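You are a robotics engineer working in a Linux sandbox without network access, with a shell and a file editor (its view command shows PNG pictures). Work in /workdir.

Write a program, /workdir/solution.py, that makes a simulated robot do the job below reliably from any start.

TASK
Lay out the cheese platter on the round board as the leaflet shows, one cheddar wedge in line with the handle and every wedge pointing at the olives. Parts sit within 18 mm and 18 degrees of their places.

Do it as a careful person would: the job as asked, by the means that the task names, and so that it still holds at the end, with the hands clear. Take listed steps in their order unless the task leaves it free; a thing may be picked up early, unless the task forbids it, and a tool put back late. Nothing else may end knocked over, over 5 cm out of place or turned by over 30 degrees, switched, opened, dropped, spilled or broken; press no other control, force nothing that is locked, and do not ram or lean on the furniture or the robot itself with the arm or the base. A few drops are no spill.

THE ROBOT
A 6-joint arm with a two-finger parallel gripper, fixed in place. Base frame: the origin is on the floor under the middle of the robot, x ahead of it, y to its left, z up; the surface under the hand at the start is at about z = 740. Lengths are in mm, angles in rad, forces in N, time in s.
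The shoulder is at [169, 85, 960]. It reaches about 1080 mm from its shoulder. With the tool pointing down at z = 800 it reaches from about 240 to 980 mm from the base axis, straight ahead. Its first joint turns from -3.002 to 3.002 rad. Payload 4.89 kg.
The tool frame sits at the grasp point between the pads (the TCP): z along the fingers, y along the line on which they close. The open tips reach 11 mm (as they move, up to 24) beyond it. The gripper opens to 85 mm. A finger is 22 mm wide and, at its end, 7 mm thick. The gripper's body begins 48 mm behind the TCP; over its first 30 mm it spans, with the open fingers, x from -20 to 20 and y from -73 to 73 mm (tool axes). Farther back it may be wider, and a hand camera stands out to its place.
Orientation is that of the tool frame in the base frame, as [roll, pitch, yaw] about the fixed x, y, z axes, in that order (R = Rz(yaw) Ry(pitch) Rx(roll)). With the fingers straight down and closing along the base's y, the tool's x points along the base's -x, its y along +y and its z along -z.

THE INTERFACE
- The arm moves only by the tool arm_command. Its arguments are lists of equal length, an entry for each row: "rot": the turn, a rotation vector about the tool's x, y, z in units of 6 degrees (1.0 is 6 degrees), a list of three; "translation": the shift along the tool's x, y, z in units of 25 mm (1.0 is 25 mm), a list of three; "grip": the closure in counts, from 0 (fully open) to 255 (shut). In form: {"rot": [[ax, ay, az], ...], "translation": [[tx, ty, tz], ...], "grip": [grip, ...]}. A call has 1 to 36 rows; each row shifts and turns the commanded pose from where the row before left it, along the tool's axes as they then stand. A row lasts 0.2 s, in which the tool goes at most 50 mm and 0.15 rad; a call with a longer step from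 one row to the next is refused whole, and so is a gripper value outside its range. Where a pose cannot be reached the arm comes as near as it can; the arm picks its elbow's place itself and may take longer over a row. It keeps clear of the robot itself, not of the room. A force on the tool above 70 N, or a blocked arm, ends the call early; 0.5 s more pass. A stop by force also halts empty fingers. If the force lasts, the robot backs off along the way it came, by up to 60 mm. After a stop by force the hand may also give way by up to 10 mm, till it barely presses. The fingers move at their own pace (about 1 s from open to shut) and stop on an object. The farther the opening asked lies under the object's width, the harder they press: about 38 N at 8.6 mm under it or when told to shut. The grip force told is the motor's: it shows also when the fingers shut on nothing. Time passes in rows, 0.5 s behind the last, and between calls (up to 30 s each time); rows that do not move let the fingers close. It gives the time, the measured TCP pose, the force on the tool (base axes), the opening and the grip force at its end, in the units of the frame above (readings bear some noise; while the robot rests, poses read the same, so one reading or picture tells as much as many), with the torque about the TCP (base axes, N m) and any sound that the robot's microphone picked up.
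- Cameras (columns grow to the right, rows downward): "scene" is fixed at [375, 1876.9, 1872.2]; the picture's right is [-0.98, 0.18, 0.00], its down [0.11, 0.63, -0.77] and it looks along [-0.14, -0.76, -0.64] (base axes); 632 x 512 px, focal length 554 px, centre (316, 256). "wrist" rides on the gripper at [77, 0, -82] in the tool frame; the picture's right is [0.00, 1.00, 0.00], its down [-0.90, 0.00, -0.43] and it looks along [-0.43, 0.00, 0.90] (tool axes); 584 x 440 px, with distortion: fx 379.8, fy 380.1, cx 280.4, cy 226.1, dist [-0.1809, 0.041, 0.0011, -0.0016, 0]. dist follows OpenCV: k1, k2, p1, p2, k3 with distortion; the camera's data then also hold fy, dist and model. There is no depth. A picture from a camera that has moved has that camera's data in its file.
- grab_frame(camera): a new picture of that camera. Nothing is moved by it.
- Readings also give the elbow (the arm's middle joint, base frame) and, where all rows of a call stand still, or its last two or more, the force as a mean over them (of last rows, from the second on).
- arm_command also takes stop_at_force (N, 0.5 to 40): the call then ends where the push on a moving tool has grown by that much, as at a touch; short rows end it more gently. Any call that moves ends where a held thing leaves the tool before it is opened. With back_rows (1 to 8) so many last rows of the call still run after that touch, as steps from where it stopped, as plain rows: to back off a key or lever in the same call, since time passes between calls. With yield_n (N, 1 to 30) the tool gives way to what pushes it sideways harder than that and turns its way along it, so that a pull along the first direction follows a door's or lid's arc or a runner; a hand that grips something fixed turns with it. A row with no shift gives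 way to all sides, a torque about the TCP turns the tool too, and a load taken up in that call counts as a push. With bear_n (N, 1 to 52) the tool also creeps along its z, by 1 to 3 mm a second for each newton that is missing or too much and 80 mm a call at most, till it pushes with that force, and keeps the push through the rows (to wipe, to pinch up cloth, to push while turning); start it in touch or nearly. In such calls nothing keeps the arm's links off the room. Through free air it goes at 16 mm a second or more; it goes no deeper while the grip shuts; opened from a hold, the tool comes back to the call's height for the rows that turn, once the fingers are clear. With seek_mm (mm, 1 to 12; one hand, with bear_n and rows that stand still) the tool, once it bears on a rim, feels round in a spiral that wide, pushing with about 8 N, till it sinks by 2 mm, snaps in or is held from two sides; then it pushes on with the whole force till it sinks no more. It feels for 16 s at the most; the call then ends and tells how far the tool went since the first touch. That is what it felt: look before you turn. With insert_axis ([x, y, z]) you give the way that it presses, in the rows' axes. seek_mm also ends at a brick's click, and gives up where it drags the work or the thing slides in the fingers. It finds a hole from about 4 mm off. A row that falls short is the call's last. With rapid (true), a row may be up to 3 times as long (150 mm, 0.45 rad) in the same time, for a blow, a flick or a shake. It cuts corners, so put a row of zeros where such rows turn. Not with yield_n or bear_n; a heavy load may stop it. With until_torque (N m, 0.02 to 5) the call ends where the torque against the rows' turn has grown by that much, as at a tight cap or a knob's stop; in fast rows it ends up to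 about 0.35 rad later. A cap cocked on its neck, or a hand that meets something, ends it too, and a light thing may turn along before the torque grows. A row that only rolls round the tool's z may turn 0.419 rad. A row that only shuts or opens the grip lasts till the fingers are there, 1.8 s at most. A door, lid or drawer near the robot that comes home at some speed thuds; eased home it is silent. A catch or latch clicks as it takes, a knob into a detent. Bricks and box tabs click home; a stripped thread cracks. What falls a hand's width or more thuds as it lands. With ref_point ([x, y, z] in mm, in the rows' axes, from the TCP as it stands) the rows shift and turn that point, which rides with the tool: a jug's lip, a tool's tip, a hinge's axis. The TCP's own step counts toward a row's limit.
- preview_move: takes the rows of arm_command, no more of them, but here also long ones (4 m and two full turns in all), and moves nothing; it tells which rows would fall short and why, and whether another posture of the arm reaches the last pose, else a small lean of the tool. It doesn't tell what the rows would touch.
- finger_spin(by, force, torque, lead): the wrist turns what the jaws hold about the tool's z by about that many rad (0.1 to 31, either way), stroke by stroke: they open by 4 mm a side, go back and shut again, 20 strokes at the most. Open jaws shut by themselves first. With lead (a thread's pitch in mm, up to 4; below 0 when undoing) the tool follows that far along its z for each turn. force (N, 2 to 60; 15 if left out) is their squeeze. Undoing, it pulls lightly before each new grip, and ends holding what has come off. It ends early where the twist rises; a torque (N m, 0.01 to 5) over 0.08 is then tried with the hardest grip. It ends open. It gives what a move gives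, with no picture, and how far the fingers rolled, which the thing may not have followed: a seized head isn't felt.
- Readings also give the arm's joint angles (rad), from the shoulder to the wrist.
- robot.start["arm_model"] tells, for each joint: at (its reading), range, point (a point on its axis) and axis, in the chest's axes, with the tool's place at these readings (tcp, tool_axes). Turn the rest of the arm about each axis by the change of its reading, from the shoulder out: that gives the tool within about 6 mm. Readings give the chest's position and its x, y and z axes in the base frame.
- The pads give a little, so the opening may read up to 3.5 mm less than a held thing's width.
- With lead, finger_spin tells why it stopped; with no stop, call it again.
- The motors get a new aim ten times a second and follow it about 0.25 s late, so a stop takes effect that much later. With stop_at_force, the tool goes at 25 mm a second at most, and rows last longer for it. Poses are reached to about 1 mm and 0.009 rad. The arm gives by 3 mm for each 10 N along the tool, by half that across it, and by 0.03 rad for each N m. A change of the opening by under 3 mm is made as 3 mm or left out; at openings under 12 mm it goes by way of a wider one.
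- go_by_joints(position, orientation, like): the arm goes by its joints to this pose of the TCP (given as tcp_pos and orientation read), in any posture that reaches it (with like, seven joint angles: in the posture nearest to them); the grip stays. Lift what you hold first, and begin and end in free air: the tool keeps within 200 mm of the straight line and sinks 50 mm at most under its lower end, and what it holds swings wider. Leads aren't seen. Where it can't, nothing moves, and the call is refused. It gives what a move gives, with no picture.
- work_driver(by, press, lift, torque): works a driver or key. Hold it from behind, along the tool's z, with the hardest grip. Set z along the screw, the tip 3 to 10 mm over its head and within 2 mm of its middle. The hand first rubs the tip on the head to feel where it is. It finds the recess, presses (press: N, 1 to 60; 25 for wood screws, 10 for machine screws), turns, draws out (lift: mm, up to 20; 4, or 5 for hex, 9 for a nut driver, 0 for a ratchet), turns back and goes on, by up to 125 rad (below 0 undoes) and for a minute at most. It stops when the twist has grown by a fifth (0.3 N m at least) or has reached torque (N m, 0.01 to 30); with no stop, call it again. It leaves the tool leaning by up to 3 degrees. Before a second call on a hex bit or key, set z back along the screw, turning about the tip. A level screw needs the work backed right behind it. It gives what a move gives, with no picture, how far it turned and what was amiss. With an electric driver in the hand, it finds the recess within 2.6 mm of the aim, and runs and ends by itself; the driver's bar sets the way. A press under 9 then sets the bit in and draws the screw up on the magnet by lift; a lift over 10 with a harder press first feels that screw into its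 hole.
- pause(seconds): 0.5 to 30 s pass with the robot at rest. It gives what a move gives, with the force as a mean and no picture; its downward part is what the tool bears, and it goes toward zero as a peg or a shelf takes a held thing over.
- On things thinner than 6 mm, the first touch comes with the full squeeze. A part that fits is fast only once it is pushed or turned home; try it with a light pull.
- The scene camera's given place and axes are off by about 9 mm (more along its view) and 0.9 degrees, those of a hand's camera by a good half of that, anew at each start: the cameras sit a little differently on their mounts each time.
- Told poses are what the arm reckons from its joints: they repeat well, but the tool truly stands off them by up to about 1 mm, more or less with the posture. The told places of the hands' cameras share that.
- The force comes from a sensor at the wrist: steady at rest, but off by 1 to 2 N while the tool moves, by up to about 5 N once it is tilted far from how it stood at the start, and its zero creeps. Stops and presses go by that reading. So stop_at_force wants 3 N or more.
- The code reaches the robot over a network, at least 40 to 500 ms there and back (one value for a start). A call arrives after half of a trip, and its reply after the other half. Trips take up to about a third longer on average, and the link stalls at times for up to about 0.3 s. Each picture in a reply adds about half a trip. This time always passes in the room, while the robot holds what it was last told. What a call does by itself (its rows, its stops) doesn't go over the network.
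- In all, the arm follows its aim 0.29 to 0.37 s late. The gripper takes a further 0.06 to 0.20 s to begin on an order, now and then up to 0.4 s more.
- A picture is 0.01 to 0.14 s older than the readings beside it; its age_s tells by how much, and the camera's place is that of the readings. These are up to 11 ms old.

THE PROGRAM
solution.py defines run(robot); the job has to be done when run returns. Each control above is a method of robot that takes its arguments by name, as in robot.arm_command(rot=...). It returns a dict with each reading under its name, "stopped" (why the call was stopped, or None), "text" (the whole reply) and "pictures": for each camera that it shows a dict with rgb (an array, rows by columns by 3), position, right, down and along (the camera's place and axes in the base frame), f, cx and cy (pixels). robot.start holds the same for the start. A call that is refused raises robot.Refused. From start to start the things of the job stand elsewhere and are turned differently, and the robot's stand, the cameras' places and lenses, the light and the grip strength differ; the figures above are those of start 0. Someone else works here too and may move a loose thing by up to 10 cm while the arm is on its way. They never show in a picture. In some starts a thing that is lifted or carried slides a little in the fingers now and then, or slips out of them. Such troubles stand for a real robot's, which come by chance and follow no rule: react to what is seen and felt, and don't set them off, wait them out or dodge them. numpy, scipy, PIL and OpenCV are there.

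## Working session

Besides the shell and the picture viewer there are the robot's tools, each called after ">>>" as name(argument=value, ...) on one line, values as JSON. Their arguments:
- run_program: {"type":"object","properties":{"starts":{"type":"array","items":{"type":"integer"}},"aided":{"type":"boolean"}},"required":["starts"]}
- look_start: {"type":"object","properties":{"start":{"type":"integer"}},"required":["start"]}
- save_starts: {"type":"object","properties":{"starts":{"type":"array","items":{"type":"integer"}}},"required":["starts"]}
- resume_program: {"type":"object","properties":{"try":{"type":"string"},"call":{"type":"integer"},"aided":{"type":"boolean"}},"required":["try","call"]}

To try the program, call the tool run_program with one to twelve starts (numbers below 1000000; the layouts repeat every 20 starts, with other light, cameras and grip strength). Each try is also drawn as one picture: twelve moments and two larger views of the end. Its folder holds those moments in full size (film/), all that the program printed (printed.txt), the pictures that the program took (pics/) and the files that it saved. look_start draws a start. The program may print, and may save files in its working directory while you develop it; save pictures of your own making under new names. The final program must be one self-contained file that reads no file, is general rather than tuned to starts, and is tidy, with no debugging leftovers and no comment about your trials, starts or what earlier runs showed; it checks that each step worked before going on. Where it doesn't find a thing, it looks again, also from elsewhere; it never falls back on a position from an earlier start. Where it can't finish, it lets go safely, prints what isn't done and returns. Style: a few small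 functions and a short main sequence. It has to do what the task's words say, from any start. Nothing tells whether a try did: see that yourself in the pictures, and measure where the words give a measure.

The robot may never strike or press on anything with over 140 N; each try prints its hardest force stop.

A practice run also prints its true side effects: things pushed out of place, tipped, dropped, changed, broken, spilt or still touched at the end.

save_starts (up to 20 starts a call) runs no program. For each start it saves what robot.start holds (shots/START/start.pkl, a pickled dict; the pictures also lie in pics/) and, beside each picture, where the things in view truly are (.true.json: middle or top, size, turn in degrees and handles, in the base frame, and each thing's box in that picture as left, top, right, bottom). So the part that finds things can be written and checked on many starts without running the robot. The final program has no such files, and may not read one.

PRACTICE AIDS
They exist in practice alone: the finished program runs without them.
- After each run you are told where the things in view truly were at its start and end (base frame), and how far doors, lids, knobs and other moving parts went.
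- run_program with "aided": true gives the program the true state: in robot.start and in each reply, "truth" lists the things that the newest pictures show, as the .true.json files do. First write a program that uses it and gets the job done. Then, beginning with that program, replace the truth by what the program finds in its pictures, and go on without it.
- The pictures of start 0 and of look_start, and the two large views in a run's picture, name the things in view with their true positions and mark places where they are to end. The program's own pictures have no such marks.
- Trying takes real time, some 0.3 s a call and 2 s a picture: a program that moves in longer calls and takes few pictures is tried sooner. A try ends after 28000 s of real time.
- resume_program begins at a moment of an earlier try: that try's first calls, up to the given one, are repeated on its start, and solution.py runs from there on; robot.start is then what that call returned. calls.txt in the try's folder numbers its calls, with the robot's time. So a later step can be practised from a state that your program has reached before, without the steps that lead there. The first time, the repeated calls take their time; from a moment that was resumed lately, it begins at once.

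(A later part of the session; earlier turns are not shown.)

View /workdir/w/a.png

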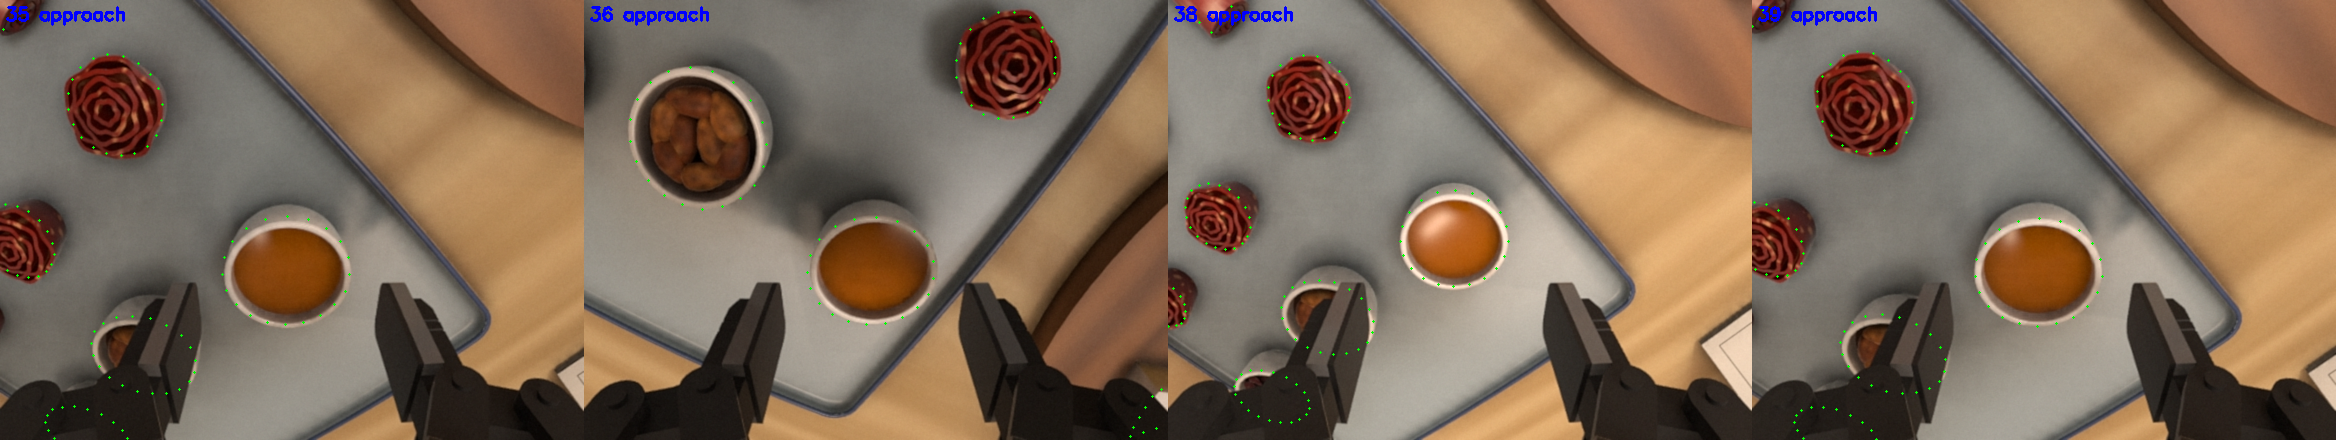

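```bash
cd /workdir && wc -l w/main.py && sed -n 1,330p w/main.py
```

```text
901 w/main.py
"""Lays out the cheese platter on the round board as its leaflet shows.

Lengths are in mm and angles in rad. A pose on the table is (x, y, angle).
"""
from collections import Counter, namedtuple
from dataclasses import dataclass, replace

import cv2
import numpy as np
from scipy.optimize import least_squares
from scipy.sparse.csgraph import shortest_path
from scipy.spatial.transform import Rotation

TABLE_Z, TRAY_Z, BOARD_Z = 740.0, 744.0, 756.0
BOARD_RADIUS = 165.0
HEADROOM = 22.0                     # under a carried part: enough if it sags in the fingers, little if it falls
FIRST_JOINT = np.array([60.0, 0.0])
UP = np.array([0.0, 0.0, 1.0])
QUARTER = np.pi / 2
HOLDING = 1.5                       # N; a lesser grip force means empty fingers
STRETCH = 808.0                     # the most that upper arm and forearm are asked to span

# The leaflet's steps: kind, distance from the board's middle, degrees counter-clockwise from the handle.
LEAFLET = {'olives': (0, [0]), 'cheddar': (77, [0, 120, 240]), 'brie': (77, [60, 180, 300]),
           'honey': (124, [30]), 'almonds': (124, [150]), 'cranberries': (124, [270]),
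           'rose': (124, [90, 210, 330]), 'bar': (140, [0, 120, 240]), 'ham': (140, [60, 180, 300])}
STOCK = Counter({name: len(degrees) for name, (_, degrees) in LEAFLET.items()})
NEAR_ENOUGH = 8.0                   # mm and degrees; a part farther off is laid again
TOLERANCE = 18.0                    # mm and degrees


class Stuck(Exception):
    """The job cannot go on."""


# ---------------------------------------------------------------- geometry

def wrap(angle, period=2 * np.pi):
    return (angle + period / 2) % period - period / 2


def unit(angle):
    return np.stack([np.cos(angle), np.sin(angle)], -1)


def turned(points, angle):
    return points @ np.array([unit(angle), unit(angle + QUARTER)])


def placed(points, pose):
    return turned(points, pose[2]) + pose[:2]


def at_height(points, z):
    return np.concatenate([points, np.broadcast_to(z, np.shape(points)[:-1])[..., None]], -1)


def apart(a, b):
    return np.linalg.norm(a[..., :2] - b[..., :2], axis=-1)


def bearing(point):
    return np.arctan2(*(point[:2] - FIRST_JOINT)[::-1])


def grid(centre, radius, step):
    ticks = step * np.arange(-(radius // step), radius // step + 1)
    return np.dstack(np.meshgrid(ticks, ticks)) + centre


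def distances(corners):
    """How far along a line of corners each one lies."""
    return np.append(0, np.cumsum(np.linalg.norm(np.diff(corners, axis=0), axis=1)))


def spaced(corners, count):
    """Evenly spaced points from the first corner of a line to its last."""
    way = distances(corners)
    return np.transpose([np.interp(np.linspace(0, way[-1], count), way, values) for values in corners.T])


def outline(corners, count=60):
    """Evenly spaced points and outward normals of a counter-clockwise polygon."""
    ring = np.vstack([corners, corners[:1]])
    sides = np.diff(ring, axis=0)
    lengths = np.hypot(*sides.T)
    ends = np.cumsum(lengths)
    along = (np.arange(count) + 0.5) * ends[-1] / count
    i = np.searchsorted(ends, along)
    directions = sides[i] / lengths[i, None]
    return ring[i + 1] - directions * (ends[i] - along)[:, None], turned(directions, -QUARTER)


def wedge(length, width):
    half = np.array([(length / 2 - 0.5, width / 4), (length / 2 - 2.2, width / 2), (-length / 2, 1.7)])
    return outline(np.vstack([half, half[::-1] * [1, -1]]))


def block(length, width, ahead=0.0):
    return outline(np.array([(-1, -1), (1, -1), (1, 1), (-1, 1)]) * [length / 2, width / 2] + [ahead, 0])


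def disc(diameter, ahead=0.0):
    normals = unit(np.radians(np.arange(0, 360, 6)))
    return diameter / 2 * normals + [ahead, 0], normals


# ---------------------------------------------------------------- the parts

@dataclass
class Shape:
    """A part as it rests; its x axis runs from a wedge's tip to its back, or along a bar or roll."""
    outline: tuple
    period: float                   # the turn after which it looks the same, 0 if round
    height: float
    seen_at: float                  # the height of the face that is seen from above
    grips: dict                     # cost by the hand's heading to the x axis, in degrees
    face: tuple = None              # the outline of that face, if it is not level
    slant: float = 0.0              # how steeply it then rises along x
    belly: tuple = ()               # depths under the face, with the share of its size there, that show beside it
    swings: dict = None             # by heading, the hand's leans at taking and at laying that bring it upright

    def __post_init__(self):
        spots, normals = self.face = self.face or self.outline
        self.body = np.vstack([self.on_face(share * spots, depth) for depth, share in [(0, 1), *self.belly]])
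        self.mouth = self.on_face(spots - 3.2 * normals)

    def on_face(self, spots, depth=0.0):
        """Points of the face's plane, or so deep under it, as points in space from its middle."""
        return at_height(spots, -depth) @ Rotation.from_rotvec([0, self.slant, 0]).as_matrix()


def tipped_pot(diameter, height):
    belly = [(height * depth, np.sqrt(1 - 0.6 * depth ** 2)) for depth in (0.25, 0.5, 0.75, 1)]
    swings = {heading: (-40, 8) if heading < 90 else (8, -40) for heading in ABOUT_AXIS}
    return Shape(disc(diameter, -9), 2 * np.pi, height + 20, height, ABOUT_AXIS, disc(diameter), -1.05, belly, swings)


def tipped_wedge(thickness, slant):
    """It is swung over when held from tip to back; held by its faces it can only be moved to more room."""
    return Shape(block(61, thickness, 5), 2 * np.pi, 36, 19, {90: 0, -90: 0, 0: 1.2, 180: 1.2},
                 block(61, thickness), slant, swings={90: (0, -56), -90: (0, -56)})


ABOUT_AXIS = {0: 0, 180: 0, 15: 0.3, -15: 0.3, 165: 0.3, 195: 0.3}
SMALL_POTS = ('honey', 'almonds', 'cranberries')
POTS, MEATS = ('olives', *SMALL_POTS), ('rose', 'ham')
UPRIGHT = {
    'olives': Shape(disc(54.6), 0, 34, 34, {0: 0}),
    'cheddar': Shape(wedge(62, 35.6), 2 * np.pi, 20, 20, {**ABOUT_AXIS, 90: 0.8, -90: 0.8, 150: 2, 210: 2}),
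    'brie': Shape(wedge(60, 38), 2 * np.pi, 22, 22, {**ABOUT_AXIS, 90: 1, -90: 1}),
    **dict.fromkeys(SMALL_POTS, Shape(disc(46), 0, 28, 28, {0: 0})),
    'rose': Shape(disc(34), 0, 24, 18, {0: 0}),
    'bar': Shape(block(42, 22), np.pi, 19, 19, {0: 0, 90: 0.3}),
    'ham': Shape(block(52, 21), np.pi, 17, 9, {90: 0})}
TIPPED = {'olives': tipped_pot(54.6, 34), 'cheddar': tipped_wedge(20, 0.52), 'brie': tipped_wedge(22, 0.58),
          **dict.fromkeys(SMALL_POTS, tipped_pot(46, 28))}

# Bounds on each kind's traits: redness and yellowness beside the board's wood, grain, mottle, contrast, fit.
LOOKS = {
    'olives': [(-0.35, 0.1), (-0.1, 1.0), (0.05, 9), (0, 9), (0.4, 9), (0.46, 1)],
    'cheddar': [(-0.12, 0.45), (0.04, 1.3), (0, 0.06), (0, 0.25), (0.12, 9), (0.48, 1)],
    'brie': [(-0.42, -0.12), (-0.35, -0.08), (0, 0.04), (0, 0.04), (0.01, 9), (0.48, 1)],
    'honey': [(-0.3, 0.5), (-0.25, 1.9), (0, 0.05), (0, 9), (0.1, 9), (0.48, 1)],
    'almonds': [(0.03, 0.38), (0.08, 0.5), (0.05, 9), (0, 9), (0.4, 9), (0.46, 1)],
    'cranberries': [(-0.1, 0.55), (-0.45, -0.05), (0.05, 9), (0, 9), (0.4, 9), (0.46, 1)],
    'rose': [(0.25, 1.0), (-0.23, 0.15), (0.045, 9), (0, 9), (0.2, 9), (0.56, 1)],
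    'bar': [(-0.35, -0.04), (-0.14, 0.17), (0, 0.05), (0, 0.12), (0.06, 9), (0.48, 1)],
    'ham': [(0.12, 0.65), (-0.28, 0.03), (0, 0.09), (0, 0.35), (0.15, 9), (0.5, 1)]}
TIPPED_LOOKS = {
    'cheddar': [(-0.05, 0.45), (0.15, 1.3), (0, 0.06), (0, 0.25), (0, 9), (0.5, 1)],
    'brie': [(-0.35, -0.04), (-0.1, 0.3), (0, 0.04), (0, 0.12), (0.06, 9), (0.48, 1)],
    **{name: LOOKS[name][:2] + [(0, 9), (0, 9), (0.12, 9), (0.48, 1)] for name in POTS}}


@dataclass(eq=False)
class Part:
    name: str
    pose: np.ndarray
    tipped: bool = False
    perch: float = 0.0              # how far it is propped up by something under it
    fit: float = 0.0

    @property
    def shape(self):
        return (TIPPED if self.tipped else UPRIGHT)[self.name]

    @property
    def edge(self):
        return placed(self.shape.outline[0], self.pose)

    def overlaps(self, other):
        area, _ = cv2.intersectConvexConvex(*(cv2.convexHull(np.float32(part.edge)) for part in (self, other)))
        return area > 120

    def error(self, other):
        """The greater of the distance (mm) and the turn (degrees) to the other, if that is alike."""
        if (self.name, self.tipped) != (other.name, other.tipped):
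            return np.inf
        turn = wrap(self.pose[2] - other.pose[2], self.shape.period) if self.shape.period else 0
        return max(apart(self.pose, other.pose), np.degrees(abs(turn)))


# ---------------------------------------------------------------- seeing the board

class Picture:
    """A wrist picture as log lightness, redness and yellowness. mount corrects the camera's told place."""

    def __init__(self, shot, mount):
        self.shot, self.mount = shot, mount
        self.place = np.array(shot['position'], float)
        self.axes = np.array([shot['right'], shot['down'], shot['along']], float)
        self.centre = (self.place + self.axes[2] * (BOARD_Z - self.place[2]) / self.axes[2, 2])[:2]
        blur = max(0.7, 250 / (self.place[2] - BOARD_Z))
        r, g, b = cv2.split(np.log(cv2.GaussianBlur(shot['rgb'].astype(np.float32), (0, 0), blur) + 6))
        self.colour = cv2.merge([(r + g + b) / 3, r - g, g - b])

    def project(self, points):
        local = (points - self.place) @ self.axes.T - self.mount[:3]
        local = local @ Rotation.from_rotvec(self.mount[3:]).as_matrix()
        x, y = np.moveaxis(local[..., :2] / np.maximum(local[..., 2:], 1), -1, 0).clip(-1.3, 1.3)
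        k1, k2, p1, p2, k3 = self.shot['dist']
        rr = x * x + y * y
        gain = 1 + rr * (k1 + rr * (k2 + rr * k3))
        u = self.shot['f'] * (x * gain + 2 * p1 * x * y + p2 * (rr + 2 * x * x)) + self.shot['cx']
        v = self.shot['fy'] * (y * gain + 2 * p2 * x * y + p1 * (rr + 2 * y * y)) + self.shot['cy']
        return np.stack([u, v], -1)

    def sample(self, points):
        """Colours at a table of points in space; NaN outside the picture."""
        pixels = self.project(points).astype(np.float32)
        return cv2.remap(self.colour, pixels, None, cv2.INTER_LINEAR, borderValue=(np.nan,) * 3)

    def board_tint(self, points):
        return self.sample(points) @ np.float32([0, 1, -0.3])

    def covers(self, point):
        return bool(np.all(abs(self.project(at_height(point, BOARD_Z)) - (292, 220)) < (310, 240)))

    def shows(self, part):
        """Whether the part would be seen whole, clear of the borders and of the open fingers."""
        u, v = self.project(at_height(part.edge, BOARD_Z + 12)).T
        return bool(np.all((abs(u - 292) < 275) & (v > 15) & (v < np.where(abs(u - 275) < 120, 420, 275))))


# Points (x, y) and normals of the board's edge, with the handle along x.
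RIM = np.hstack([BOARD_RADIUS * unit(np.radians(np.arange(15, 346, 3))), unit(np.radians(np.arange(15, 346, 3)))])
HANDLE = np.array([(x, 26.0 * side, 0, side) for x in range(174, 204, 3) for side in (-1, 1)]
                  + [(222, y, 1, 0) for y in range(-6, 7, 3)])


def spot_board(picture, step=3.0):
    """The board's rough pose, and how much of its rim and of its handle shows."""
    cells = grid(picture.centre, 600, step)
    tint = cv2.GaussianBlur(picture.board_tint(at_height(cells, BOARD_Z - 4)), (5, 5), 1.2)
    fall = -np.nan_to_num(np.dstack(np.gradient(tint)[::-1]))
    fall /= np.hypot(np.linalg.norm(fall, axis=2, keepdims=True), 0.01)
    ring = grid(0, BOARD_RADIUS + 2 * step, step)
    radius = np.maximum(np.linalg.norm(ring, axis=2, keepdims=True), 1)
    weight = np.maximum(1 - abs(radius - BOARD_RADIUS) / step, 0)
    rim = sum(cv2.filter2D(fall[..., i], -1, (ring / radius * weight / weight.sum())[..., i]) for i in (0, 1))
    centre = cells.reshape(-1, 2)[rim.argmax()]

    def handle(angle):
        spots = (turned(HANDLE[:, :2], angle) + centre - cells[0, 0]) / step
        column, row = np.rint(spots).astype(int).clip(0, len(cells) - 1).T
        return (fall[row, column] * turned(HANDLE[:, 2:], angle)).sum(1).mean()

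    angle = max(np.radians(np.arange(-180, 180)), key=handle)
    return np.append(centre, angle), rim.max(), handle(angle)


def board_edge(picture, pose):
    """Points and normals of the board's outline: its foot where the side faces the camera, else its top."""
    edge = np.vstack([RIM, HANDLE])
    points, normals = placed(edge[:, :2], pose), turned(edge[:, 2:], pose[2])
    facing = ((picture.place[:2] - points) * normals).sum(1) > 0
    return at_height(points, np.where(facing, TABLE_Z, BOARD_Z)), at_height(normals, 0.0)


def trace_board(picture, pose, reach):
    """Indices and pixels of the outline's points that show as a step from board to table."""
    points, normals = board_edge(picture, pose)
    offsets = np.arange(-reach - 2, reach + 2.1, 0.25)
    tint = picture.board_tint(points[:, None] + offsets[:, None] * normals[:, None])
    fall = np.nan_to_num(cv2.blur(tint[:, :-12] - tint[:, 12:], (5, 1)))
    best = fall.argmax(1)
    seen = np.flatnonzero((fall.max(1) > 0.06) & (best > 0) & (best < fall.shape[1] - 1))
    return seen, picture.project(points[seen] + offsets[best[seen] + 6, None] * normals[seen])


def fit_board(pictures, guess, reaches):
    """Fits the board's pose, and the camera's mount if the guess has one appended. Also gives the share that fits."""
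    scale = np.array([30, 30, 0.1, 12, 12, 12, 0.015, 0.015, 0.015])[:len(guess)]

    def misfit(change):
        x, errors = guess + scale * change, []
        for picture, (seen, pixels) in zip(pictures, traces):
            picture.mount = x[3:] if len(x) > 3 else picture.mount
            points, normals = (a[seen] for a in board_edge(picture, x))
            model = picture.project(points)
            along = picture.project(points + np.cross(UP, normals)) - model
            errors.append(((pixels - model) * turned(along, QUARTER)).sum(1) / np.linalg.norm(along, axis=1))
        return np.concatenate(errors + [change])

    change = np.zeros(len(guess))
    for reach in reaches:
        traces = [trace_board(picture, guess + scale * change, reach) for picture in pictures]
        change = least_squares(misfit, change, loss='cauchy', f_scale=reach / 5).x
    share = np.sum(abs(misfit(change)[:-len(guess)]) < 1.5) / len(pictures) / (len(RIM) + len(HANDLE))
    return guess + scale * change, share


@dataclass
class Board:
    pose: np.ndarray
    found_at: np.ndarray
    wood: np.ndarray

    def under_leaflet(self, point):
        """Whether a point lies where the leaflet stands, beyond the handle; its drawings are no parts."""
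        ahead, aside = turned(point[:2] - self.found_at[:2], -self.found_at[2])
        return ahead > 215 and abs(aside) < 260

    def floor(self, points):
        return np.where(apart(points, self.pose) < BOARD_RADIUS, BOARD_Z, TRAY_Z)

    def foot(self, part):
        return self.floor(part.pose) + part.perch
```

```bash
cd /workdir && sed -n 330,640p w/main.py
```

```text
    def places(self, name):
        """That kind as it is to lie: wedges point at the middle, bars and rolls lie along the rim."""
        radius, degrees = LEAFLET[name]
        across = QUARTER if UPRIGHT[name].period == np.pi else 0
        return [Part(name, np.append(self.pose[:2] + radius * unit(angle), angle + across))
                for angle in self.pose[2] + np.radians(degrees)]


# ---------------------------------------------------------------- seeing the parts

def edge_field(colour, step):
    """Edges as doubled-angle vectors of length up to 1, whatever their contrast and sign."""
    dy, dx = np.nan_to_num(np.gradient(colour, step, axis=(0, 1)))
    field = cv2.merge([(dx * dx - dy * dy).sum(2), 2 * (dx * dy).sum(2)])
    power = cv2.dilate((dx * dx + dy * dy).sum(2), np.ones((3, 3))) + 0.008 ** 2
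    return cv2.GaussianBlur(field / power[..., None], (0, 0), 0.6 / step)


def contours(part, angle, eye):
    """Points and normals of the edges that a part so turned shows to the eye, in the level plane through its face."""
    def silhouette(points):
        level, rise = turned(points[:, :2], angle), points[:, 2:]
        return outline(cv2.convexHull(np.float32(level + (level - eye[:2]) * rise / (eye[2] - rise)))[:, 0])

    bodies = [part.shape.body, part.shape.mouth] if part.name in POTS else [part.shape.body]
    return np.hstack([silhouette(body) for body in bodies])


def outline_fit(field, step, points, normals):
    """For each cell, how well the edges follow those contours set there."""
    half = int(np.hypot(*points.T).max() / step) + 2
    columns, rows = np.maximum(1 - abs(np.arange(-half, half + 1) - points.T[..., None] / step), 0)
    doubled = unit(2 * np.arctan2(normals[:, 1], normals[:, 0])) / len(points)
    return sum(cv2.filter2D(field[..., i], -1, rows.T * doubled[:, i] @ columns) for i in (0, 1))


def scan(picture, board, guess, radius, step, turns):
    """Parts like the guess whose outline fits the picture's edges within that radius and those turns, best first."""
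    cells = grid(guess.pose[:2], radius + 36, step)
    colour = picture.sample(at_height(cells, board.floor(cells) + guess.perch + guess.shape.seen_at))
    if guess.name in MEATS:         # petals and marbling make edges all over, but the redness is even
        colour = cv2.GaussianBlur(colour @ np.float32([0, 1, -1]), (0, 0), 1.5 / step)[..., None]
    field = edge_field(colour, step)
    eye = picture.place - at_height(guess.pose[:2], board.foot(guess) + guess.shape.seen_at)
    angles = guess.pose[2] + np.radians(turns if guess.shape.period else [0])
    fits = np.array([outline_fit(field, step, *contours(guess, angle, eye)) for angle in angles])
    fit = fits.max(0) * (apart(cells, guess.pose) <= radius)
    peaks = (fit == cv2.dilate(fit, np.ones((11, 11)))) & (fit > 0.28)
    poses = np.dstack([cells, angles[fits.argmax(0)]])[peaks]
    return sorted((replace(guess, pose=pose, fit=f) for pose, f in zip(poses, fit[peaks])), key=lambda part: -part.fit)


def traits(picture, board, part):
    """Redness, yellowness, grain and mottle within the face, its contrast all round, and its fit."""
    shape = part.shape
    points, normals = shape.face

    def colours(spots, height):
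        spots = shape.on_face(spots)
        return picture.sample(at_height(placed(spots[..., :2], part.pose), board.foot(part) + height + spots[..., 2]))

    inside = colours(np.linspace(0.1, 0.7, 7)[:, None, None] * points, shape.seen_at)
    tint = np.median(inside[..., 1:], (0, 1))
    grain = np.median(abs(np.diff(inside[:6, :, 0], 2, axis=0)))
    mottle = np.percentile(np.linalg.norm(inside[..., 1:] - tint, axis=2), 80)
    if part.name in POTS:
        light = colours(points - np.array([0.5, 1.5, 2.5, 4, 5.5])[:, None, None] * normals, shape.seen_at)[..., 0]
        contrast = light[:3].max(0) - light[3:].min(0)
    else:
        facing = turned(normals, part.pose[2]) @ (picture.place[:2] - part.pose[:2]) > 0
        outside = colours((points + 3.5 * normals)[None], np.where(facing, 0, shape.height))[0]
        contrast = np.linalg.norm(outside[:, 1:] - tint, axis=1)
    return np.array([*(tint - board.wood), grain, mottle, np.percentile(contrast, 15), part.fit])


def looks_right(picture, board, part, rigour=1.0):
    """Whether the traits lie within that kind's bounds; under 1, any contrast and that share of the fit will do."""
    low, high = np.transpose((TIPPED_LOOKS if part.tipped else LOOKS)[part.name])
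    if rigour < 1:
        low[-2:] = -np.inf, rigour * low[-1]
    if part.fit < low[-1]:
        return False
    found = traits(picture, board, part)
    return bool(np.all((low <= found) & (found <= high)))


def measure(picture, board, part):
    """The part measured finely close to where it is thought to be, or None if it isn't there."""
    for best in scan(picture, board, part, 8, 0.75, np.arange(-9, 10, 1.5))[:1]:
        if apart(best.pose, part.pose) < 7 and looks_right(picture, board, best, 0.85):
            return best
    return None


def find_parts(picture, board, radius, names, tipped=False):
    """The parts of those kinds that show within the radius of the picture's middle."""
    # A slanting face looks different from place to place, so tipped parts are sought tile by tile.
    tiles, reach = (grid(picture.centre, radius, 70).reshape(-1, 2), 50) if tipped else ([picture.centre], radius)
    found = []
    for guess in [Part(name, np.append(tile, 0), tipped) for name in names for tile in tiles if picture.covers(tile)]:
        for rough in scan(picture, board, guess, reach, 2.0, np.arange(0, np.degrees(guess.shape.period), 7.5)):
            if picture.shows(rough) and looks_right(picture, board, rough, 0.7):
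                found.append(measure(picture, board, rough))
    return [part for part in found if part and looks_right(picture, board, part)]


# ---------------------------------------------------------------- the arm

class Hand(namedtuple('Hand', 'point heading lean')):
    """A tool pose: the camera looks toward heading, and the fingers lean that way from straight down."""

    @property
    def axes(self):
        return Rotation.from_euler('ZY', [self.heading, -self.lean]).as_matrix() @ np.diag([-1.0, 1.0, -1.0])

    @property
    def wrist(self):
        return self.point - 242 * self.axes[:, 2]

    def moved(self, shift):
        return self._replace(point=self.point + shift)

    def raised(self, by):
        return self.moved(by * UP)

    def posture(self):
        """The direction of the arm's plane, and the distance from the shoulder to the first wrist joint."""
        wrist = self.wrist - np.append(FIRST_JOINT, 960)
        plane = np.arctan2(wrist[1], wrist[0]) - np.arcsin(134 / max(np.hypot(*wrist[:2]), 135))
        link = np.cross(self.axes[:, 2], np.append(unit(plane + QUARTER), 0))
        joint = wrist - 100 * link / np.linalg.norm(link)
        return plane, np.hypot(joint[:2] @ unit(plane), joint[2])

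    def reachable(self):
        plane, stretch = self.posture()
        return stretch < STRETCH and abs(wrap(self.heading - plane)) < 2.9 and apart(self.point, FIRST_JOINT) > 220

    def drawn_in(self):
        """This pose, moved toward the base as far as the arm is too short for it."""
        plane, stretch = self.posture()
        return self.moved(min(STRETCH - stretch, 0) * np.append(unit(plane), 0))


class Arm:
    def __init__(self, robot):
        self.robot, self.counts = robot, 0
        self.read(robot.start)

    def read(self, reply):
        self.width, self.squeeze = reply['gripper_width'], reply['grip_force']
        self.axes = Rotation.from_euler('xyz', reply['orientation']).as_matrix()
        heading = np.arctan2(self.axes[1, 1], self.axes[0, 1]) - QUARTER
        lean = np.arctan2(self.axes[:2, 2] @ unit(heading), -self.axes[2, 2])
        self.hand = Hand(np.array(reply['tcp_pos'], float), heading, lean)

    def send(self, turns, shifts, **options):
        """Runs rows of turns (rad) and shifts (mm); False if they were stopped."""
        for i in range(0, len(turns), 36):
            rows = slice(i, i + 36)
            reply = self.robot.arm_command(rot=(np.degrees(turns[rows]) / 6).tolist(),
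                                           translation=(shifts[rows] / 25).tolist(),
                                           grip=[self.counts] * len(turns[rows]), **options)
            self.read(reply)
            if reply['stopped']:
                return False
        return True

    def go(self, goal, step=40, via=(), **options):
        """Moves in straight lines, turning the way that keeps the last joint off its limit; whether it got there."""
        start = self.hand
        before, after = start.posture()[0], goal.posture()[0]
        turn = after + wrap(goal.heading - after) - before - wrap(start.heading - before)
        tilt, corners = goal.lean - start.lean, np.array([start.point, *via, goal.point])
        count = int(np.hypot(distances(corners)[-1] / step, np.hypot(turn, tilt) / 0.13)) + 2
        path = [Hand(point, start.heading + turn * t, start.lean + tilt * t).drawn_in()
                for point, t in zip(spaced(corners, count), np.linspace(0, 1, count))][1:]
        frames = np.array([self.axes] + [hand.axes for hand in path])
        turns = Rotation.from_matrix(frames[:-1].transpose(0, 2, 1) @ frames[1:]).as_rotvec()
        shifts = np.einsum('ni,nij->nj', np.diff([hand.point for hand in [start] + path], axis=0), frames[:-1])
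        return self.send(turns, shifts, **options) and np.linalg.norm(self.hand.point - goal.point) < 12

    def lower(self, goal):
        """Goes down gently till there or in touch; gives the height left."""
        self.go(goal, step=4, stop_at_force=4)
        return self.hand.point[2] - goal.point[2]

    def ask_opening(self, width):
        self.counts = int(np.clip(round((85 - width) * 3), 0, 255))

    def grip(self, width):
        self.ask_opening(width)
        for _ in range(3):
            if self.send(np.zeros((4, 3)), np.zeros((4, 3))):
                return

    def rise_to(self, z):
        self.go(self.hand.raised(max(z - self.hand.point[2], 0)), step=20)

    def set_down(self):
        """Lowers what the fingers still hold till it touches."""
        if self.squeeze > HOLDING:
            self.lower(self.hand.raised(TABLE_Z + 15 - self.hand.point[2]))

    def let_go(self, width):
        """Opens a little beyond that width and lifts the fingers clear."""
        self.grip(width + 11)
        self.rise_to(BOARD_Z + 85)

    def view(self, point, distance, heading):
        """Aims the camera at a point of the table, from as straight above as the arm reaches."""
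        self.ask_opening(85)
        for tilt in np.radians(np.arange(0, 51, 10)):
            hand = Hand(None, heading, tilt - np.radians(25.5))
            camera = np.append(point[:2] - distance * np.sin(tilt) * unit(heading), BOARD_Z + distance * np.cos(tilt))
            hand = hand._replace(point=camera - hand.axes @ [77, 0, -82])
            if hand.reachable():
                return self.go(hand)
        return False


# ---------------------------------------------------------------- planning a move

Move = namedtuple('Move', 'cost part goal width pick place blocker')
CRAMPED, TAKEN = 1.5, 10.0          # costs: a finger would land on a neighbour; something lies on the goal
LEANS = [0, 8, -8, -14, -20, -25, -30, -35, -40]


def span(shape, offset):
    """The middle and the width of what lies between the pads when the hand heads that way over a part."""
    along, across = turned(outline(shape.outline[0], 600)[0], -offset).T
    low, high = np.percentile(across[abs(along) <= 11], [0, 100])
    return (low + high) / 2, high - low


def grasp(part, floor, offset, lean, middle, width):
    """The hand that holds the part, a pot by its rim, with the finger tips just clear of the floor."""
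    tip = 24 - 13.3 * ((width - 12) / 73) ** 2
    height = tip * np.cos(lean) + 11 * abs(np.sin(lean)) + 3.5
    waist, heading = part.shape.seen_at if part.name in POTS else 11, part.pose[2] + offset
    point = part.pose[:2] + turned(np.array([(waist - height) * np.tan(lean), middle]), heading)
    return Hand(np.append(point, floor + height), heading, lean)


def squeezed(name, width):
    """The opening to ask for: firm, but short of what would dent the soft kinds."""
    return {'brie': 0.97 * width - 3.9, 'ham': width - 3.8}.get(name, width - 6.5)


def crowding(hand, width, edges):
    """For each outline, a cost that grows as the open fingers come near it."""
    along, across = abs(turned(edges - hand.point[:2], -hand.heading)).T
    gaps = np.array([along - 11 - 15 * abs(hand.lean), abs(across - width / 2 - 9) - 9])
    clearance = (np.linalg.norm(gaps.clip(0), axis=0) + gaps.max(0).clip(max=0)).min(0).clip(max=15)
    return 0.3 * (2 - clearance).clip(0) + 0.02 * (15 - clearance)


def effort(hand, width, edges, board, misses):
    """The cost of a grasp: endless out of reach, and high among other things or where the same one has failed."""
    if not (hand.reachable() and hand.raised(65).reachable()) or board.under_leaflet(hand.wrist):
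        return np.inf
    twist = abs(wrap(hand.heading - hand.posture()[0]))
    failures = sum(apart(miss.point, hand.point) < 8 and abs(wrap(miss.heading - hand.heading, np.pi)) < 0.15
                   for miss in misses)
    return crowding(hand, width, edges).sum() + 0.08 * twist + 0.7 * failures


def plan(part, goal, others, board, misses):
    """The cheapest way to take the part to the goal, or None; with the neighbour that is in its way, if any."""
    edges = np.array([other.edge for other in others]).reshape(-1, 60, 2)
    taken = TAKEN * (apart(edges[:, :, None], goal.edge).min((1, 2)) < 3)
    rim = placed(disc(2 * BOARD_RADIUS)[0], board.pose)

    def best(thing, lean, period):
        floor = board.foot(thing)
        around = edges if floor >= BOARD_Z else np.vstack([edges, rim[None]])
        hands = [grasp(thing, floor, np.radians(heading) + spin, np.radians(lean), middle, width)
                 for spin in np.arange(0, 6.28, period or np.radians(15))]
        return min(((effort(hand, width, around, board, misses), hand) for hand in hands), key=lambda pair: pair[0])

    shape, moves = part.shape, []
    for heading, cost in shape.grips.items():
        middle, width = span(shape, np.radians(heading))
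        for first, last in [shape.swings[heading]] if heading in (shape.swings or ()) else zip(LEANS, LEANS):
            taking, pick = best(part, first, shape.period)
            laying, place = best(goal, last, 0 if part.tipped else shape.period)
            if taking + laying < np.inf:
                trouble = taken + crowding(pick, width, edges) + crowding(place, width, edges)
                blocker = others[trouble.argmax()] if trouble.max(initial=0) > CRAMPED else None
                moves.append(Move(cost + taking + laying + taken.sum() + 2 * abs(pick.lean),
                                  part, goal, width, pick, place, blocker))
                break
    return min(moves, key=lambda move: move.cost, default=None)


def skyline(part, others, board, cell=3.0, size=500):
    """A function that gives the least height at which the part's foot, and the fingers, pass over points."""
    def index(points):
        return np.rint((points - board.pose[:2]) / cell + size / 2).astype(np.int32).clip(0, size - 1)

    def widened(by):
        across = 2 * round((apart(part.edge, part.pose).max() + by) / cell) + 1
        return cv2.dilate(tops, cv2.getStructuringElement(cv2.MORPH_ELLIPSE, (across, across)))

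    unseen = 30 if STOCK - Counter(thing.name for thing in [part, *others]) else 0      # it may lie anywhere
    tops = np.full((size, size), BOARD_Z + unseen, np.float32)
    for other in others:
        top = max(board.foot(other) + other.shape.height, BOARD_Z + unseen)
        cv2.fillConvexPoly(tops, index(other.edge), float(top))
    least = np.maximum(widened(2) + HEADROOM, widened(12) + 3).T
    return lambda points: least[tuple(np.moveaxis(index(points), -1, 0))]
```

```bash
cd /workdir && sed -n 640,1000p w/main.py; cat w/mk.py; cat w/debug.py
```

```text
    return lambda points: least[tuple(np.moveaxis(index(points), -1, 0))]


def route(move, others, board):
    """A low way for the held part's foot: round the other things where it can, else over them."""
    height = skyline(move.part, others, board)
    ring = unit(np.radians(np.arange(-90, 270, 15)))
    far_side = np.minimum(205 * ring[:13], [185, 205])          # on the near side the table ends
    stops = np.vstack([move.part.pose[:2], move.goal.pose[:2], placed(np.vstack([140 * ring, far_side]), board.pose)])
    lines = np.linspace(stops[:, None], stops, 80)
    risk = 0.3 * (height(lines) - BOARD_Z - HEADROOM) + 2 * (abs(apart(lines, board.pose) - BOARD_RADIUS) < 18)
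    costs = apart(stops[:, None], stops) * (1 + risk.mean(0)) + 5
    previous, order = shortest_path(costs, indices=0, return_predecessors=True)[1], [1]
    while order[0] != 0:
        order.insert(0, previous[order[0]])
    points = spaced(stops[order], 150)
    way = distances(points)
    return at_height(points, (height(points) - (abs(way[:, None] - way) - 15).clip(0)).max(1))


# ---------------------------------------------------------------- the job

class Platter:
    """What is known of the board and the parts, and the steps that change it."""

    def __init__(self, robot):
        self.robot, self.arm = robot, Arm(robot)
        self.mount, self.board = np.zeros(6), None
        self.parts, self.tray_spots, self.misses = [], [], []
        self.searched_out = STOCK   # the count of parts that a whole search has left as it was

    @property
    def stock(self):
        return Counter(part.name for part in self.parts)

    def snap(self):
        return Picture(self.robot.grab_frame(camera='wrist')['pictures']['wrist'], self.mount)

    def view_board(self, centre, turn=0.0):
        heading = bearing(centre) + turn
        self.arm.view(centre[:2] + 45 * unit(heading), 440, heading)
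        return self.snap()

    def find_board(self):
        """Sweeps the table for the board; gives its rough pose and a picture of it from above."""
        for distance, direction in [(d, a) for d in (450, 330) for a in (-0.25, 0.45, -0.95, 1.15)]:
            self.arm.go(Hand(np.append(FIRST_JOINT + distance * unit(direction), 1200), direction, 0.0))
            pose, rim, _ = spot_board(self.snap())
            for turn in (0, -1.2, 1.2) if rim > 0.4 else ():
                picture = self.view_board(pose, turn)
                pose, rim, handle = spot_board(picture)
                if rim > 0.55 and handle > 0.65:
                    return pose, picture
        raise Stuck('the board was not found')

    def calibrate(self):
        """Fits the board's pose and the camera's mount together, from views all round, high and low."""
        for _ in range(3):
            pose, picture = self.find_board()
            wood = np.nanmedian(picture.sample(at_height(grid(pose[:2], 110, 3), BOARD_Z)), (0, 1))[1:]
            pictures = [picture, self.view_board(pose, -1.6), self.view_board(pose, 1.6)]
            for ahead, aside, turn in ((100, 0, 2.0), (40, 130, 0.0), (100, 0, 0.0), (40, -130, 0.0), (100, 0, -2.2)):
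                heading = bearing(pose) + turn
                spot = pose[:2] + turned(np.array([ahead, aside]), heading)
                self.arm.go(Hand(np.append(spot, BOARD_Z + 100), heading, 0.0))
                pictures.append(self.snap())
            x, share = fit_board(pictures, np.append(pose, self.mount), (16, 8, 3))
            if share > 0.35:
                self.mount, self.board = x[3:], Board(x[:3], x[:3], wood)
                return
        raise Stuck('the board could not be measured')

    def take_stock(self, picture, radius):
        """Brings the list of parts up to date with a picture; whether all that should show were still there."""
        in_view = [old for old in self.parts if picture.shows(old) and apart(old.pose, picture.centre) < radius]
        fresh = [measure(picture, self.board, old) for old in in_view]
        self.parts = [old for old in self.parts if old not in in_view] + list(filter(None, fresh))
        lost = [name for name in STOCK - self.stock if name in TIPPED and self.tray_spots]
        found = find_parts(picture, self.board, radius, LEAFLET) + find_parts(picture, self.board, radius, lost, True)
        for part in sorted(found, key=lambda part: (part.name not in POTS, -part.fit)):
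            if not self.board.under_leaflet(part.pose) and not any(map(part.overlaps, self.parts)):
                self.parts.append(part)
        return None not in fresh

    def check_board(self):
        """Measures the board and all that lies on it anew, from a second side if something seems gone."""
        for turn in (0.0, -1.2):
            picture = self.view_board(self.board.pose, turn)
            pose, share = fit_board([picture], self.board.pose, (6, 3))
            if share < 0.6:
                pose, picture = self.find_board()
                pose, _ = fit_board([picture], pose, (6, 3))
            self.board.pose = pose
            if self.take_stock(picture, 240):
                return

    def survey(self, point, turn=0.0):
        heading = bearing(point) + turn
        if not self.board.under_leaflet(point) and self.arm.view(point[:2] + 35 * unit(heading), 380, heading):
            self.take_stock(self.snap(), 260)

    def lookouts(self):
        """Points to survey, with turns of the hand: the trays on both sides of the board first."""
        trays = [(0, 330), (0, -330)]
        spots = trays + [(0, 0), (120, 380), (120, -380), (-170, 330), (-170, -330), (-220, 0), (0, 480), (0, -480)]
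        return [(placed(np.array(spot), self.board.found_at), turn)
                for spot, turn in zip(trays + spots + trays, [0, 0] + [-1.3] * len(spots) + [1.3, 1.3])]

    def survey_trays(self):
        for lookout in self.lookouts()[:2]:
            self.survey(*lookout)
        self.tray_spots = [part.pose for part in self.parts]
        self.search(self.board.pose)

    def search(self, near):
        """Looks round, first near that point, till every part is accounted for."""
        elsewhere = sorted(self.lookouts(), key=lambda lookout: apart(lookout[0], near))
        for lookout in [(near, turn) for turn in (0, -1.3, 1.3)] + elsewhere:
            if self.stock in (STOCK, self.searched_out):
                return
            self.survey(*lookout)
        self.searched_out = self.stock

    def open_places(self, name, tolerance=NEAR_ENOUGH):
        return [goal for goal in self.board.places(name) if all(goal.error(p) >= tolerance for p in self.parts)]

    def loose(self, name):
        return [part for part in self.parts
                if part.name == name and all(part.error(goal) >= NEAR_ENOUGH for goal in self.board.places(name))]

    def parking(self, part):
        """Free spots on the trays in easy reach, to put a part out of the way or to set it upright."""
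        edges = np.vstack([other.edge for other in self.parts if other is not part])
        return [Part(part.name, spot) for spot in self.tray_spots
                if apart(edges, spot).min() > 45 and apart(spot, FIRST_JOINT) < 860]

    def best_move(self, part, goals):
        others = [other for other in self.parts if other is not part]
        moves = filter(None, (plan(part, goal, others, self.board, self.misses) for goal in goals))
        return min(moves, key=lambda move: move.cost + apart(part.pose, move.goal.pose) / 1000, default=None)

    def unblocked(self, move):
        """That move, or first one that takes the thing in its way to its own place or back to a tray."""
        if move and move.blocker:
            stray = move.blocker in self.loose(move.blocker.name) and not move.blocker.tipped
            goals = self.open_places(move.blocker.name) if stray else []
            clearing = self.best_move(move.blocker, goals + self.parking(move.blocker))
            if clearing and clearing.cost < move.cost:
                return self.unblocked(clearing)
        return move if move and move.cost < TAKEN else None

    def next_move(self, name):
        """A move toward laying that kind, for the loose part nearest the board's middle; looks round if need be."""
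        for lookout in [None] + self.lookouts():
            if lookout:
                self.survey(*lookout)
            goals = self.open_places(name)
            if not goals:
                break
            for part in sorted(self.loose(name), key=lambda part: apart(part.pose, self.board.pose)):
                move = self.unblocked(self.best_move(part, self.parking(part) if part.tipped else goals))
                if move:
                    return move
        return None

    def approach(self, move):
        """Comes down over the part, measuring it till two looks agree; gives the move made exact, or None."""
        self.arm.ask_opening(move.width + 12)
        for height in (65, 38, 38, 38):
            self.arm.go(move.pick.raised(height))
            picture, old = self.snap(), move.part
            guesses = [old] + [replace(old, perch=perch) for perch in (10, 20) if height == 65]
            part = next(filter(None, (measure(picture, self.board, guess) for guess in guesses)), None)
            self.parts.remove(old)
            if part is None:
                return None
            self.parts.append(part)
            move = self.best_move(part, [move.goal])
            if move is None or move.cost >= TAKEN:
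                return None
            self.arm.ask_opening(move.width + 12)
            if height == 38 and part.error(old) < 3.5 and abs(wrap(move.pick.heading - self.arm.hand.heading)) < 0.2:
                return move
        return None

    def pick(self, move):
        """Lowers the open fingers round the part and closes them; whether they hold it."""
        self.arm.go(move.pick.raised(38))
        by_its_tip = move.part.tipped and move.width > 60        # that lies on the floor, so feel for the floor
        self.arm.lower(move.pick.raised(-18 if by_its_tip else 0))
        if self.arm.hand.point[2] - move.pick.point[2] > (0 if by_its_tip else move.part.shape.height - 12):
            return False
        if by_its_tip:
            self.arm.go(self.arm.hand.raised(4))
        opening, yielding = squeezed(move.part.name, move.width), move.part.name == 'ham'
        self.arm.grip(opening)
        if self.arm.squeeze < 2 * HOLDING and not yielding:
            self.arm.grip(opening - 3.2)
        return self.arm.width < move.width + 3 and (self.arm.squeeze > HOLDING or yielding)

    def carry(self, move):
        """Takes the held part to its goal and sets it down; False if it didn't get there."""
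        start = self.arm.hand
        end = move.place.raised(max(start.point[2] - move.pick.point[2], 0))
        via = route(move, self.parts, self.board) + (end.point[2] - self.board.foot(move.goal)) * UP
        arrived = (self.arm.go(start.raised(via[0, 2] - start.point[2]), step=12)
                   and self.arm.go(end.raised(via[-1, 2] - end.point[2]), step=25, via=via[3:-3]))
        if arrived:
            self.arm.lower(end)
        else:
            self.arm.set_down()
        return arrived

    def lay(self, rough):
        """Makes one move, and leaves the hand open and clear whatever comes of it."""
        move = self.approach(rough)
        if move is None:
            self.misses.append(rough.pick)
            return
        held = self.pick(move)
        if held:
            self.parts.remove(move.part)
        if not (held and self.carry(move)):
            self.misses.append(move.pick)
        elif not move.part.tipped:
            self.parts.append(move.goal)
        self.arm.let_go(move.width)

    def lay_kind(self, name):
        for _ in range(STOCK[name] + 3):
            move = self.next_move(name)
            if move is None:
                return
            self.lay(move)
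            last_at = self.arm.hand.point
            self.check_board()
            self.search(last_at)

    def lay_all(self):
        """Lays the kinds in the leaflet's order, and goes back to any that has come out of place."""
        rounds = Counter()
        while due := [name for name in LEAFLET if self.open_places(name) and rounds[name] < 3]:
            rounds[due[0]] += 1
            self.lay_kind(due[0])

    def undone(self):
        return [name for name in LEAFLET for _ in self.open_places(name, TOLERANCE)]


def run(robot):
    platter = Platter(robot)
    try:
        platter.arm.rise_to(1150)
        platter.calibrate()
        platter.survey_trays()
        platter.lay_all()
    except (Stuck, robot.Refused) as trouble:
        platter.arm.set_down()
        platter.arm.let_go(platter.arm.width)
        print('Stopped early:', trouble)
    undone = platter.undone() if platter.board else list(LEAFLET)
    print('Not in place: ' + ', '.join(undone) if undone else 'The platter is laid out.')
"""practice build; with a run given, its tray spots are put in for a resumed try"""
from load import *
s=open('w/main.py').read()+open('w/debug.py').read()
if len(sys.argv)>1 and sys.argv[1].startswith('runs'):
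    spots=[np.round(a[1],2).tolist() for a in Run(sys.argv[1]).log[11]['parts']]
    s=s.replace("self.tray_spots = [part.pose for part in self.parts]",f"self.tray_spots = [np.array(p) for p in {spots}]")
for f in sys.argv[1:]:
    if f.endswith('.py'): s+=open(f).read()
open('solution.py','w').write(s)


# ================= practice logging =================
import pickle, time
_run = run
def run(robot):
    log = []; state = {}
    def T(): return state.get('clock', 0)
    ac = robot.arm_command; gf = robot.grab_frame
    class R:
        Refused = robot.Refused; start = robot.start
        def arm_command(s, **k):
            r = ac(**k); state['clock'] = r['clock']
            if r['stopped']: note('stop' if 'as much as was ask' in r['stopped'] or 'left the tool' in r['stopped'] else 'STOP', r['stopped'][:50], np.round(r['tcp_pos']), np.round(r['force'], 1), r['gripper_width'], r['grip_force'])
            return r
        def grab_frame(s, **k):
            r = gf(**k); p = state['p']
            log.append(dict(truth=r.get('truth'), mount=p.mount, board=p.board and (p.board.pose, p.board.wood), hand=tuple(p.arm.hand), width=p.arm.width,
                            tag=state.get('tag'), parts=[(q.name, q.pose, q.tipped) for q in p.parts]))
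            if r.get('truth'):
                old = state.get('truth'); state['truth'] = r['truth']
                if old and len(old) == len(r['truth']):
                    for a, b in zip(old, r['truth']):
                        d = np.linalg.norm(np.subtract(a['centre'], b['centre']))
                        if d > 4 and a['name'] == b['name'] and not (state.get('held') is not None and apart(np.array(a['centre']), state['held']) < 12): note('TRUTH moved', a['name'], a['centre'], b['centre'], b['yaw'], b['tilt'])
                state['held'] = None if state.get('tag') != 'pick' else state.get('held')
            return r
    lines = []; loud = []
    def note(*a):
        lines.append(f'{T():6.1f} #{len(log)} ' + ' '.join(map(str, a)))
        if str(a[0]).split()[0].isupper(): loud.append(lines[-1][:170])
    def hook(cls, name, before=None, after=None):
        f = getattr(cls, name)
        def g(s, *a, **k):
            if cls is Platter: state['p'] = s; state['tag'] = name
            if before: before(s, *a)
            r = f(s, *a, **k)
            if after: after(s, r, *a)
            return r
        setattr(cls, name, g)
    np.set_printoptions(precision=1, suppress=True, linewidth=200)
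    def stock(s): return ' '.join(f'{n[:3]}{sum(p.name == n for p in s.parts)}' + '*' * sum(p.name == n and p.tipped for p in s.parts) for n in LEAFLET)
    hook(Platter, 'calibrate', after=lambda s, r: note('calibrated', s.board.pose * [1, 1, 57.3], s.mount * [1, 1, 1, 57.3, 57.3, 57.3], s.board.wood * 100))
    hook(Platter, 'survey', after=lambda s, r, *a: note('survey', a[0], stock(s)))
    hook(Platter, 'find_board', after=lambda s, r: note('found' if s.board is None else 'REFOUND', r[0]))
    def checked(s, r):
        err = [(p.name, round(float(min(p.error(g) for g in s.board.places(p.name))), 1)) for p in s.parts if s.board.floor(p.pose) == BOARD_Z]
        ok = all(sum(p.name == n for p in s.parts) == len(LEAFLET[n][1]) for n in LEAFLET) and all(e[1] < 8 for e in err)
        note('check' if ok or state.get('stock') == stock(s) and all(e[1] < 8 for e in err) else 'CHECK', stock(s), 'worst', max(err, key=lambda e: e[1], default=None)); state['err'] = err; state['stock'] = stock(s)
    hook(Platter, 'check_board', after=checked)
    hook(Platter, 'approach', after=lambda s, r, m: note('TIPPED' if m.part.tipped else 'approach', m.part.name, m.part.pose * [1, 1, 57.3], 'd', (r.part.pose - m.part.pose) * [1, 1, 57.3], 'fit', round(r.part.fit, 2), 'perch', r.part.perch, 'cost', round(r.cost, 2), 'w', round(r.width, 1), 'lean', round(np.degrees(r.pick.lean)), round(r.pick.posture()[1])) if r else note('LOST at hover', m.part.name, m.part.pose))
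    hook(Platter, 'unblocked', after=lambda s, r, m: m and m.blocker and note('BLOCKED', m.part.name, m.part.pose, 'by', m.blocker.name, round(m.cost, 1), '->', r and (r.part.name, r.goal.pose)))
    def picking(s, m): state['held'] = m.part.pose
    hook(Platter, 'pick', before=picking, after=lambda s, r, m: note('pick' if r else 'PICK failed', m.part.name, s.arm.hand.point - m.pick.point, s.arm.width, s.arm.squeeze))
    hook(Platter, 'carry', after=lambda s, r, *a: note('carry' if r is True or r is np.True_ else f'CARRY {r}', s.arm.hand.point - a[0].place.point, s.arm.width, s.arm.squeeze))
    t0 = time.process_time()
    try:
        _run(R())
    finally:
        print('\n'.join(loud[:6]), len(loud), 'events')
        print('time', T(), 'cpu', round(time.process_time() - t0), 'pics', len(log), 'worst', sorted(state.get('err', []), key=lambda e: -e[1])[:3])
        open('log.txt', 'w').write('\n'.join(lines) + '\n'); pickle.dump(log, open('log.pkl', 'wb'))
```

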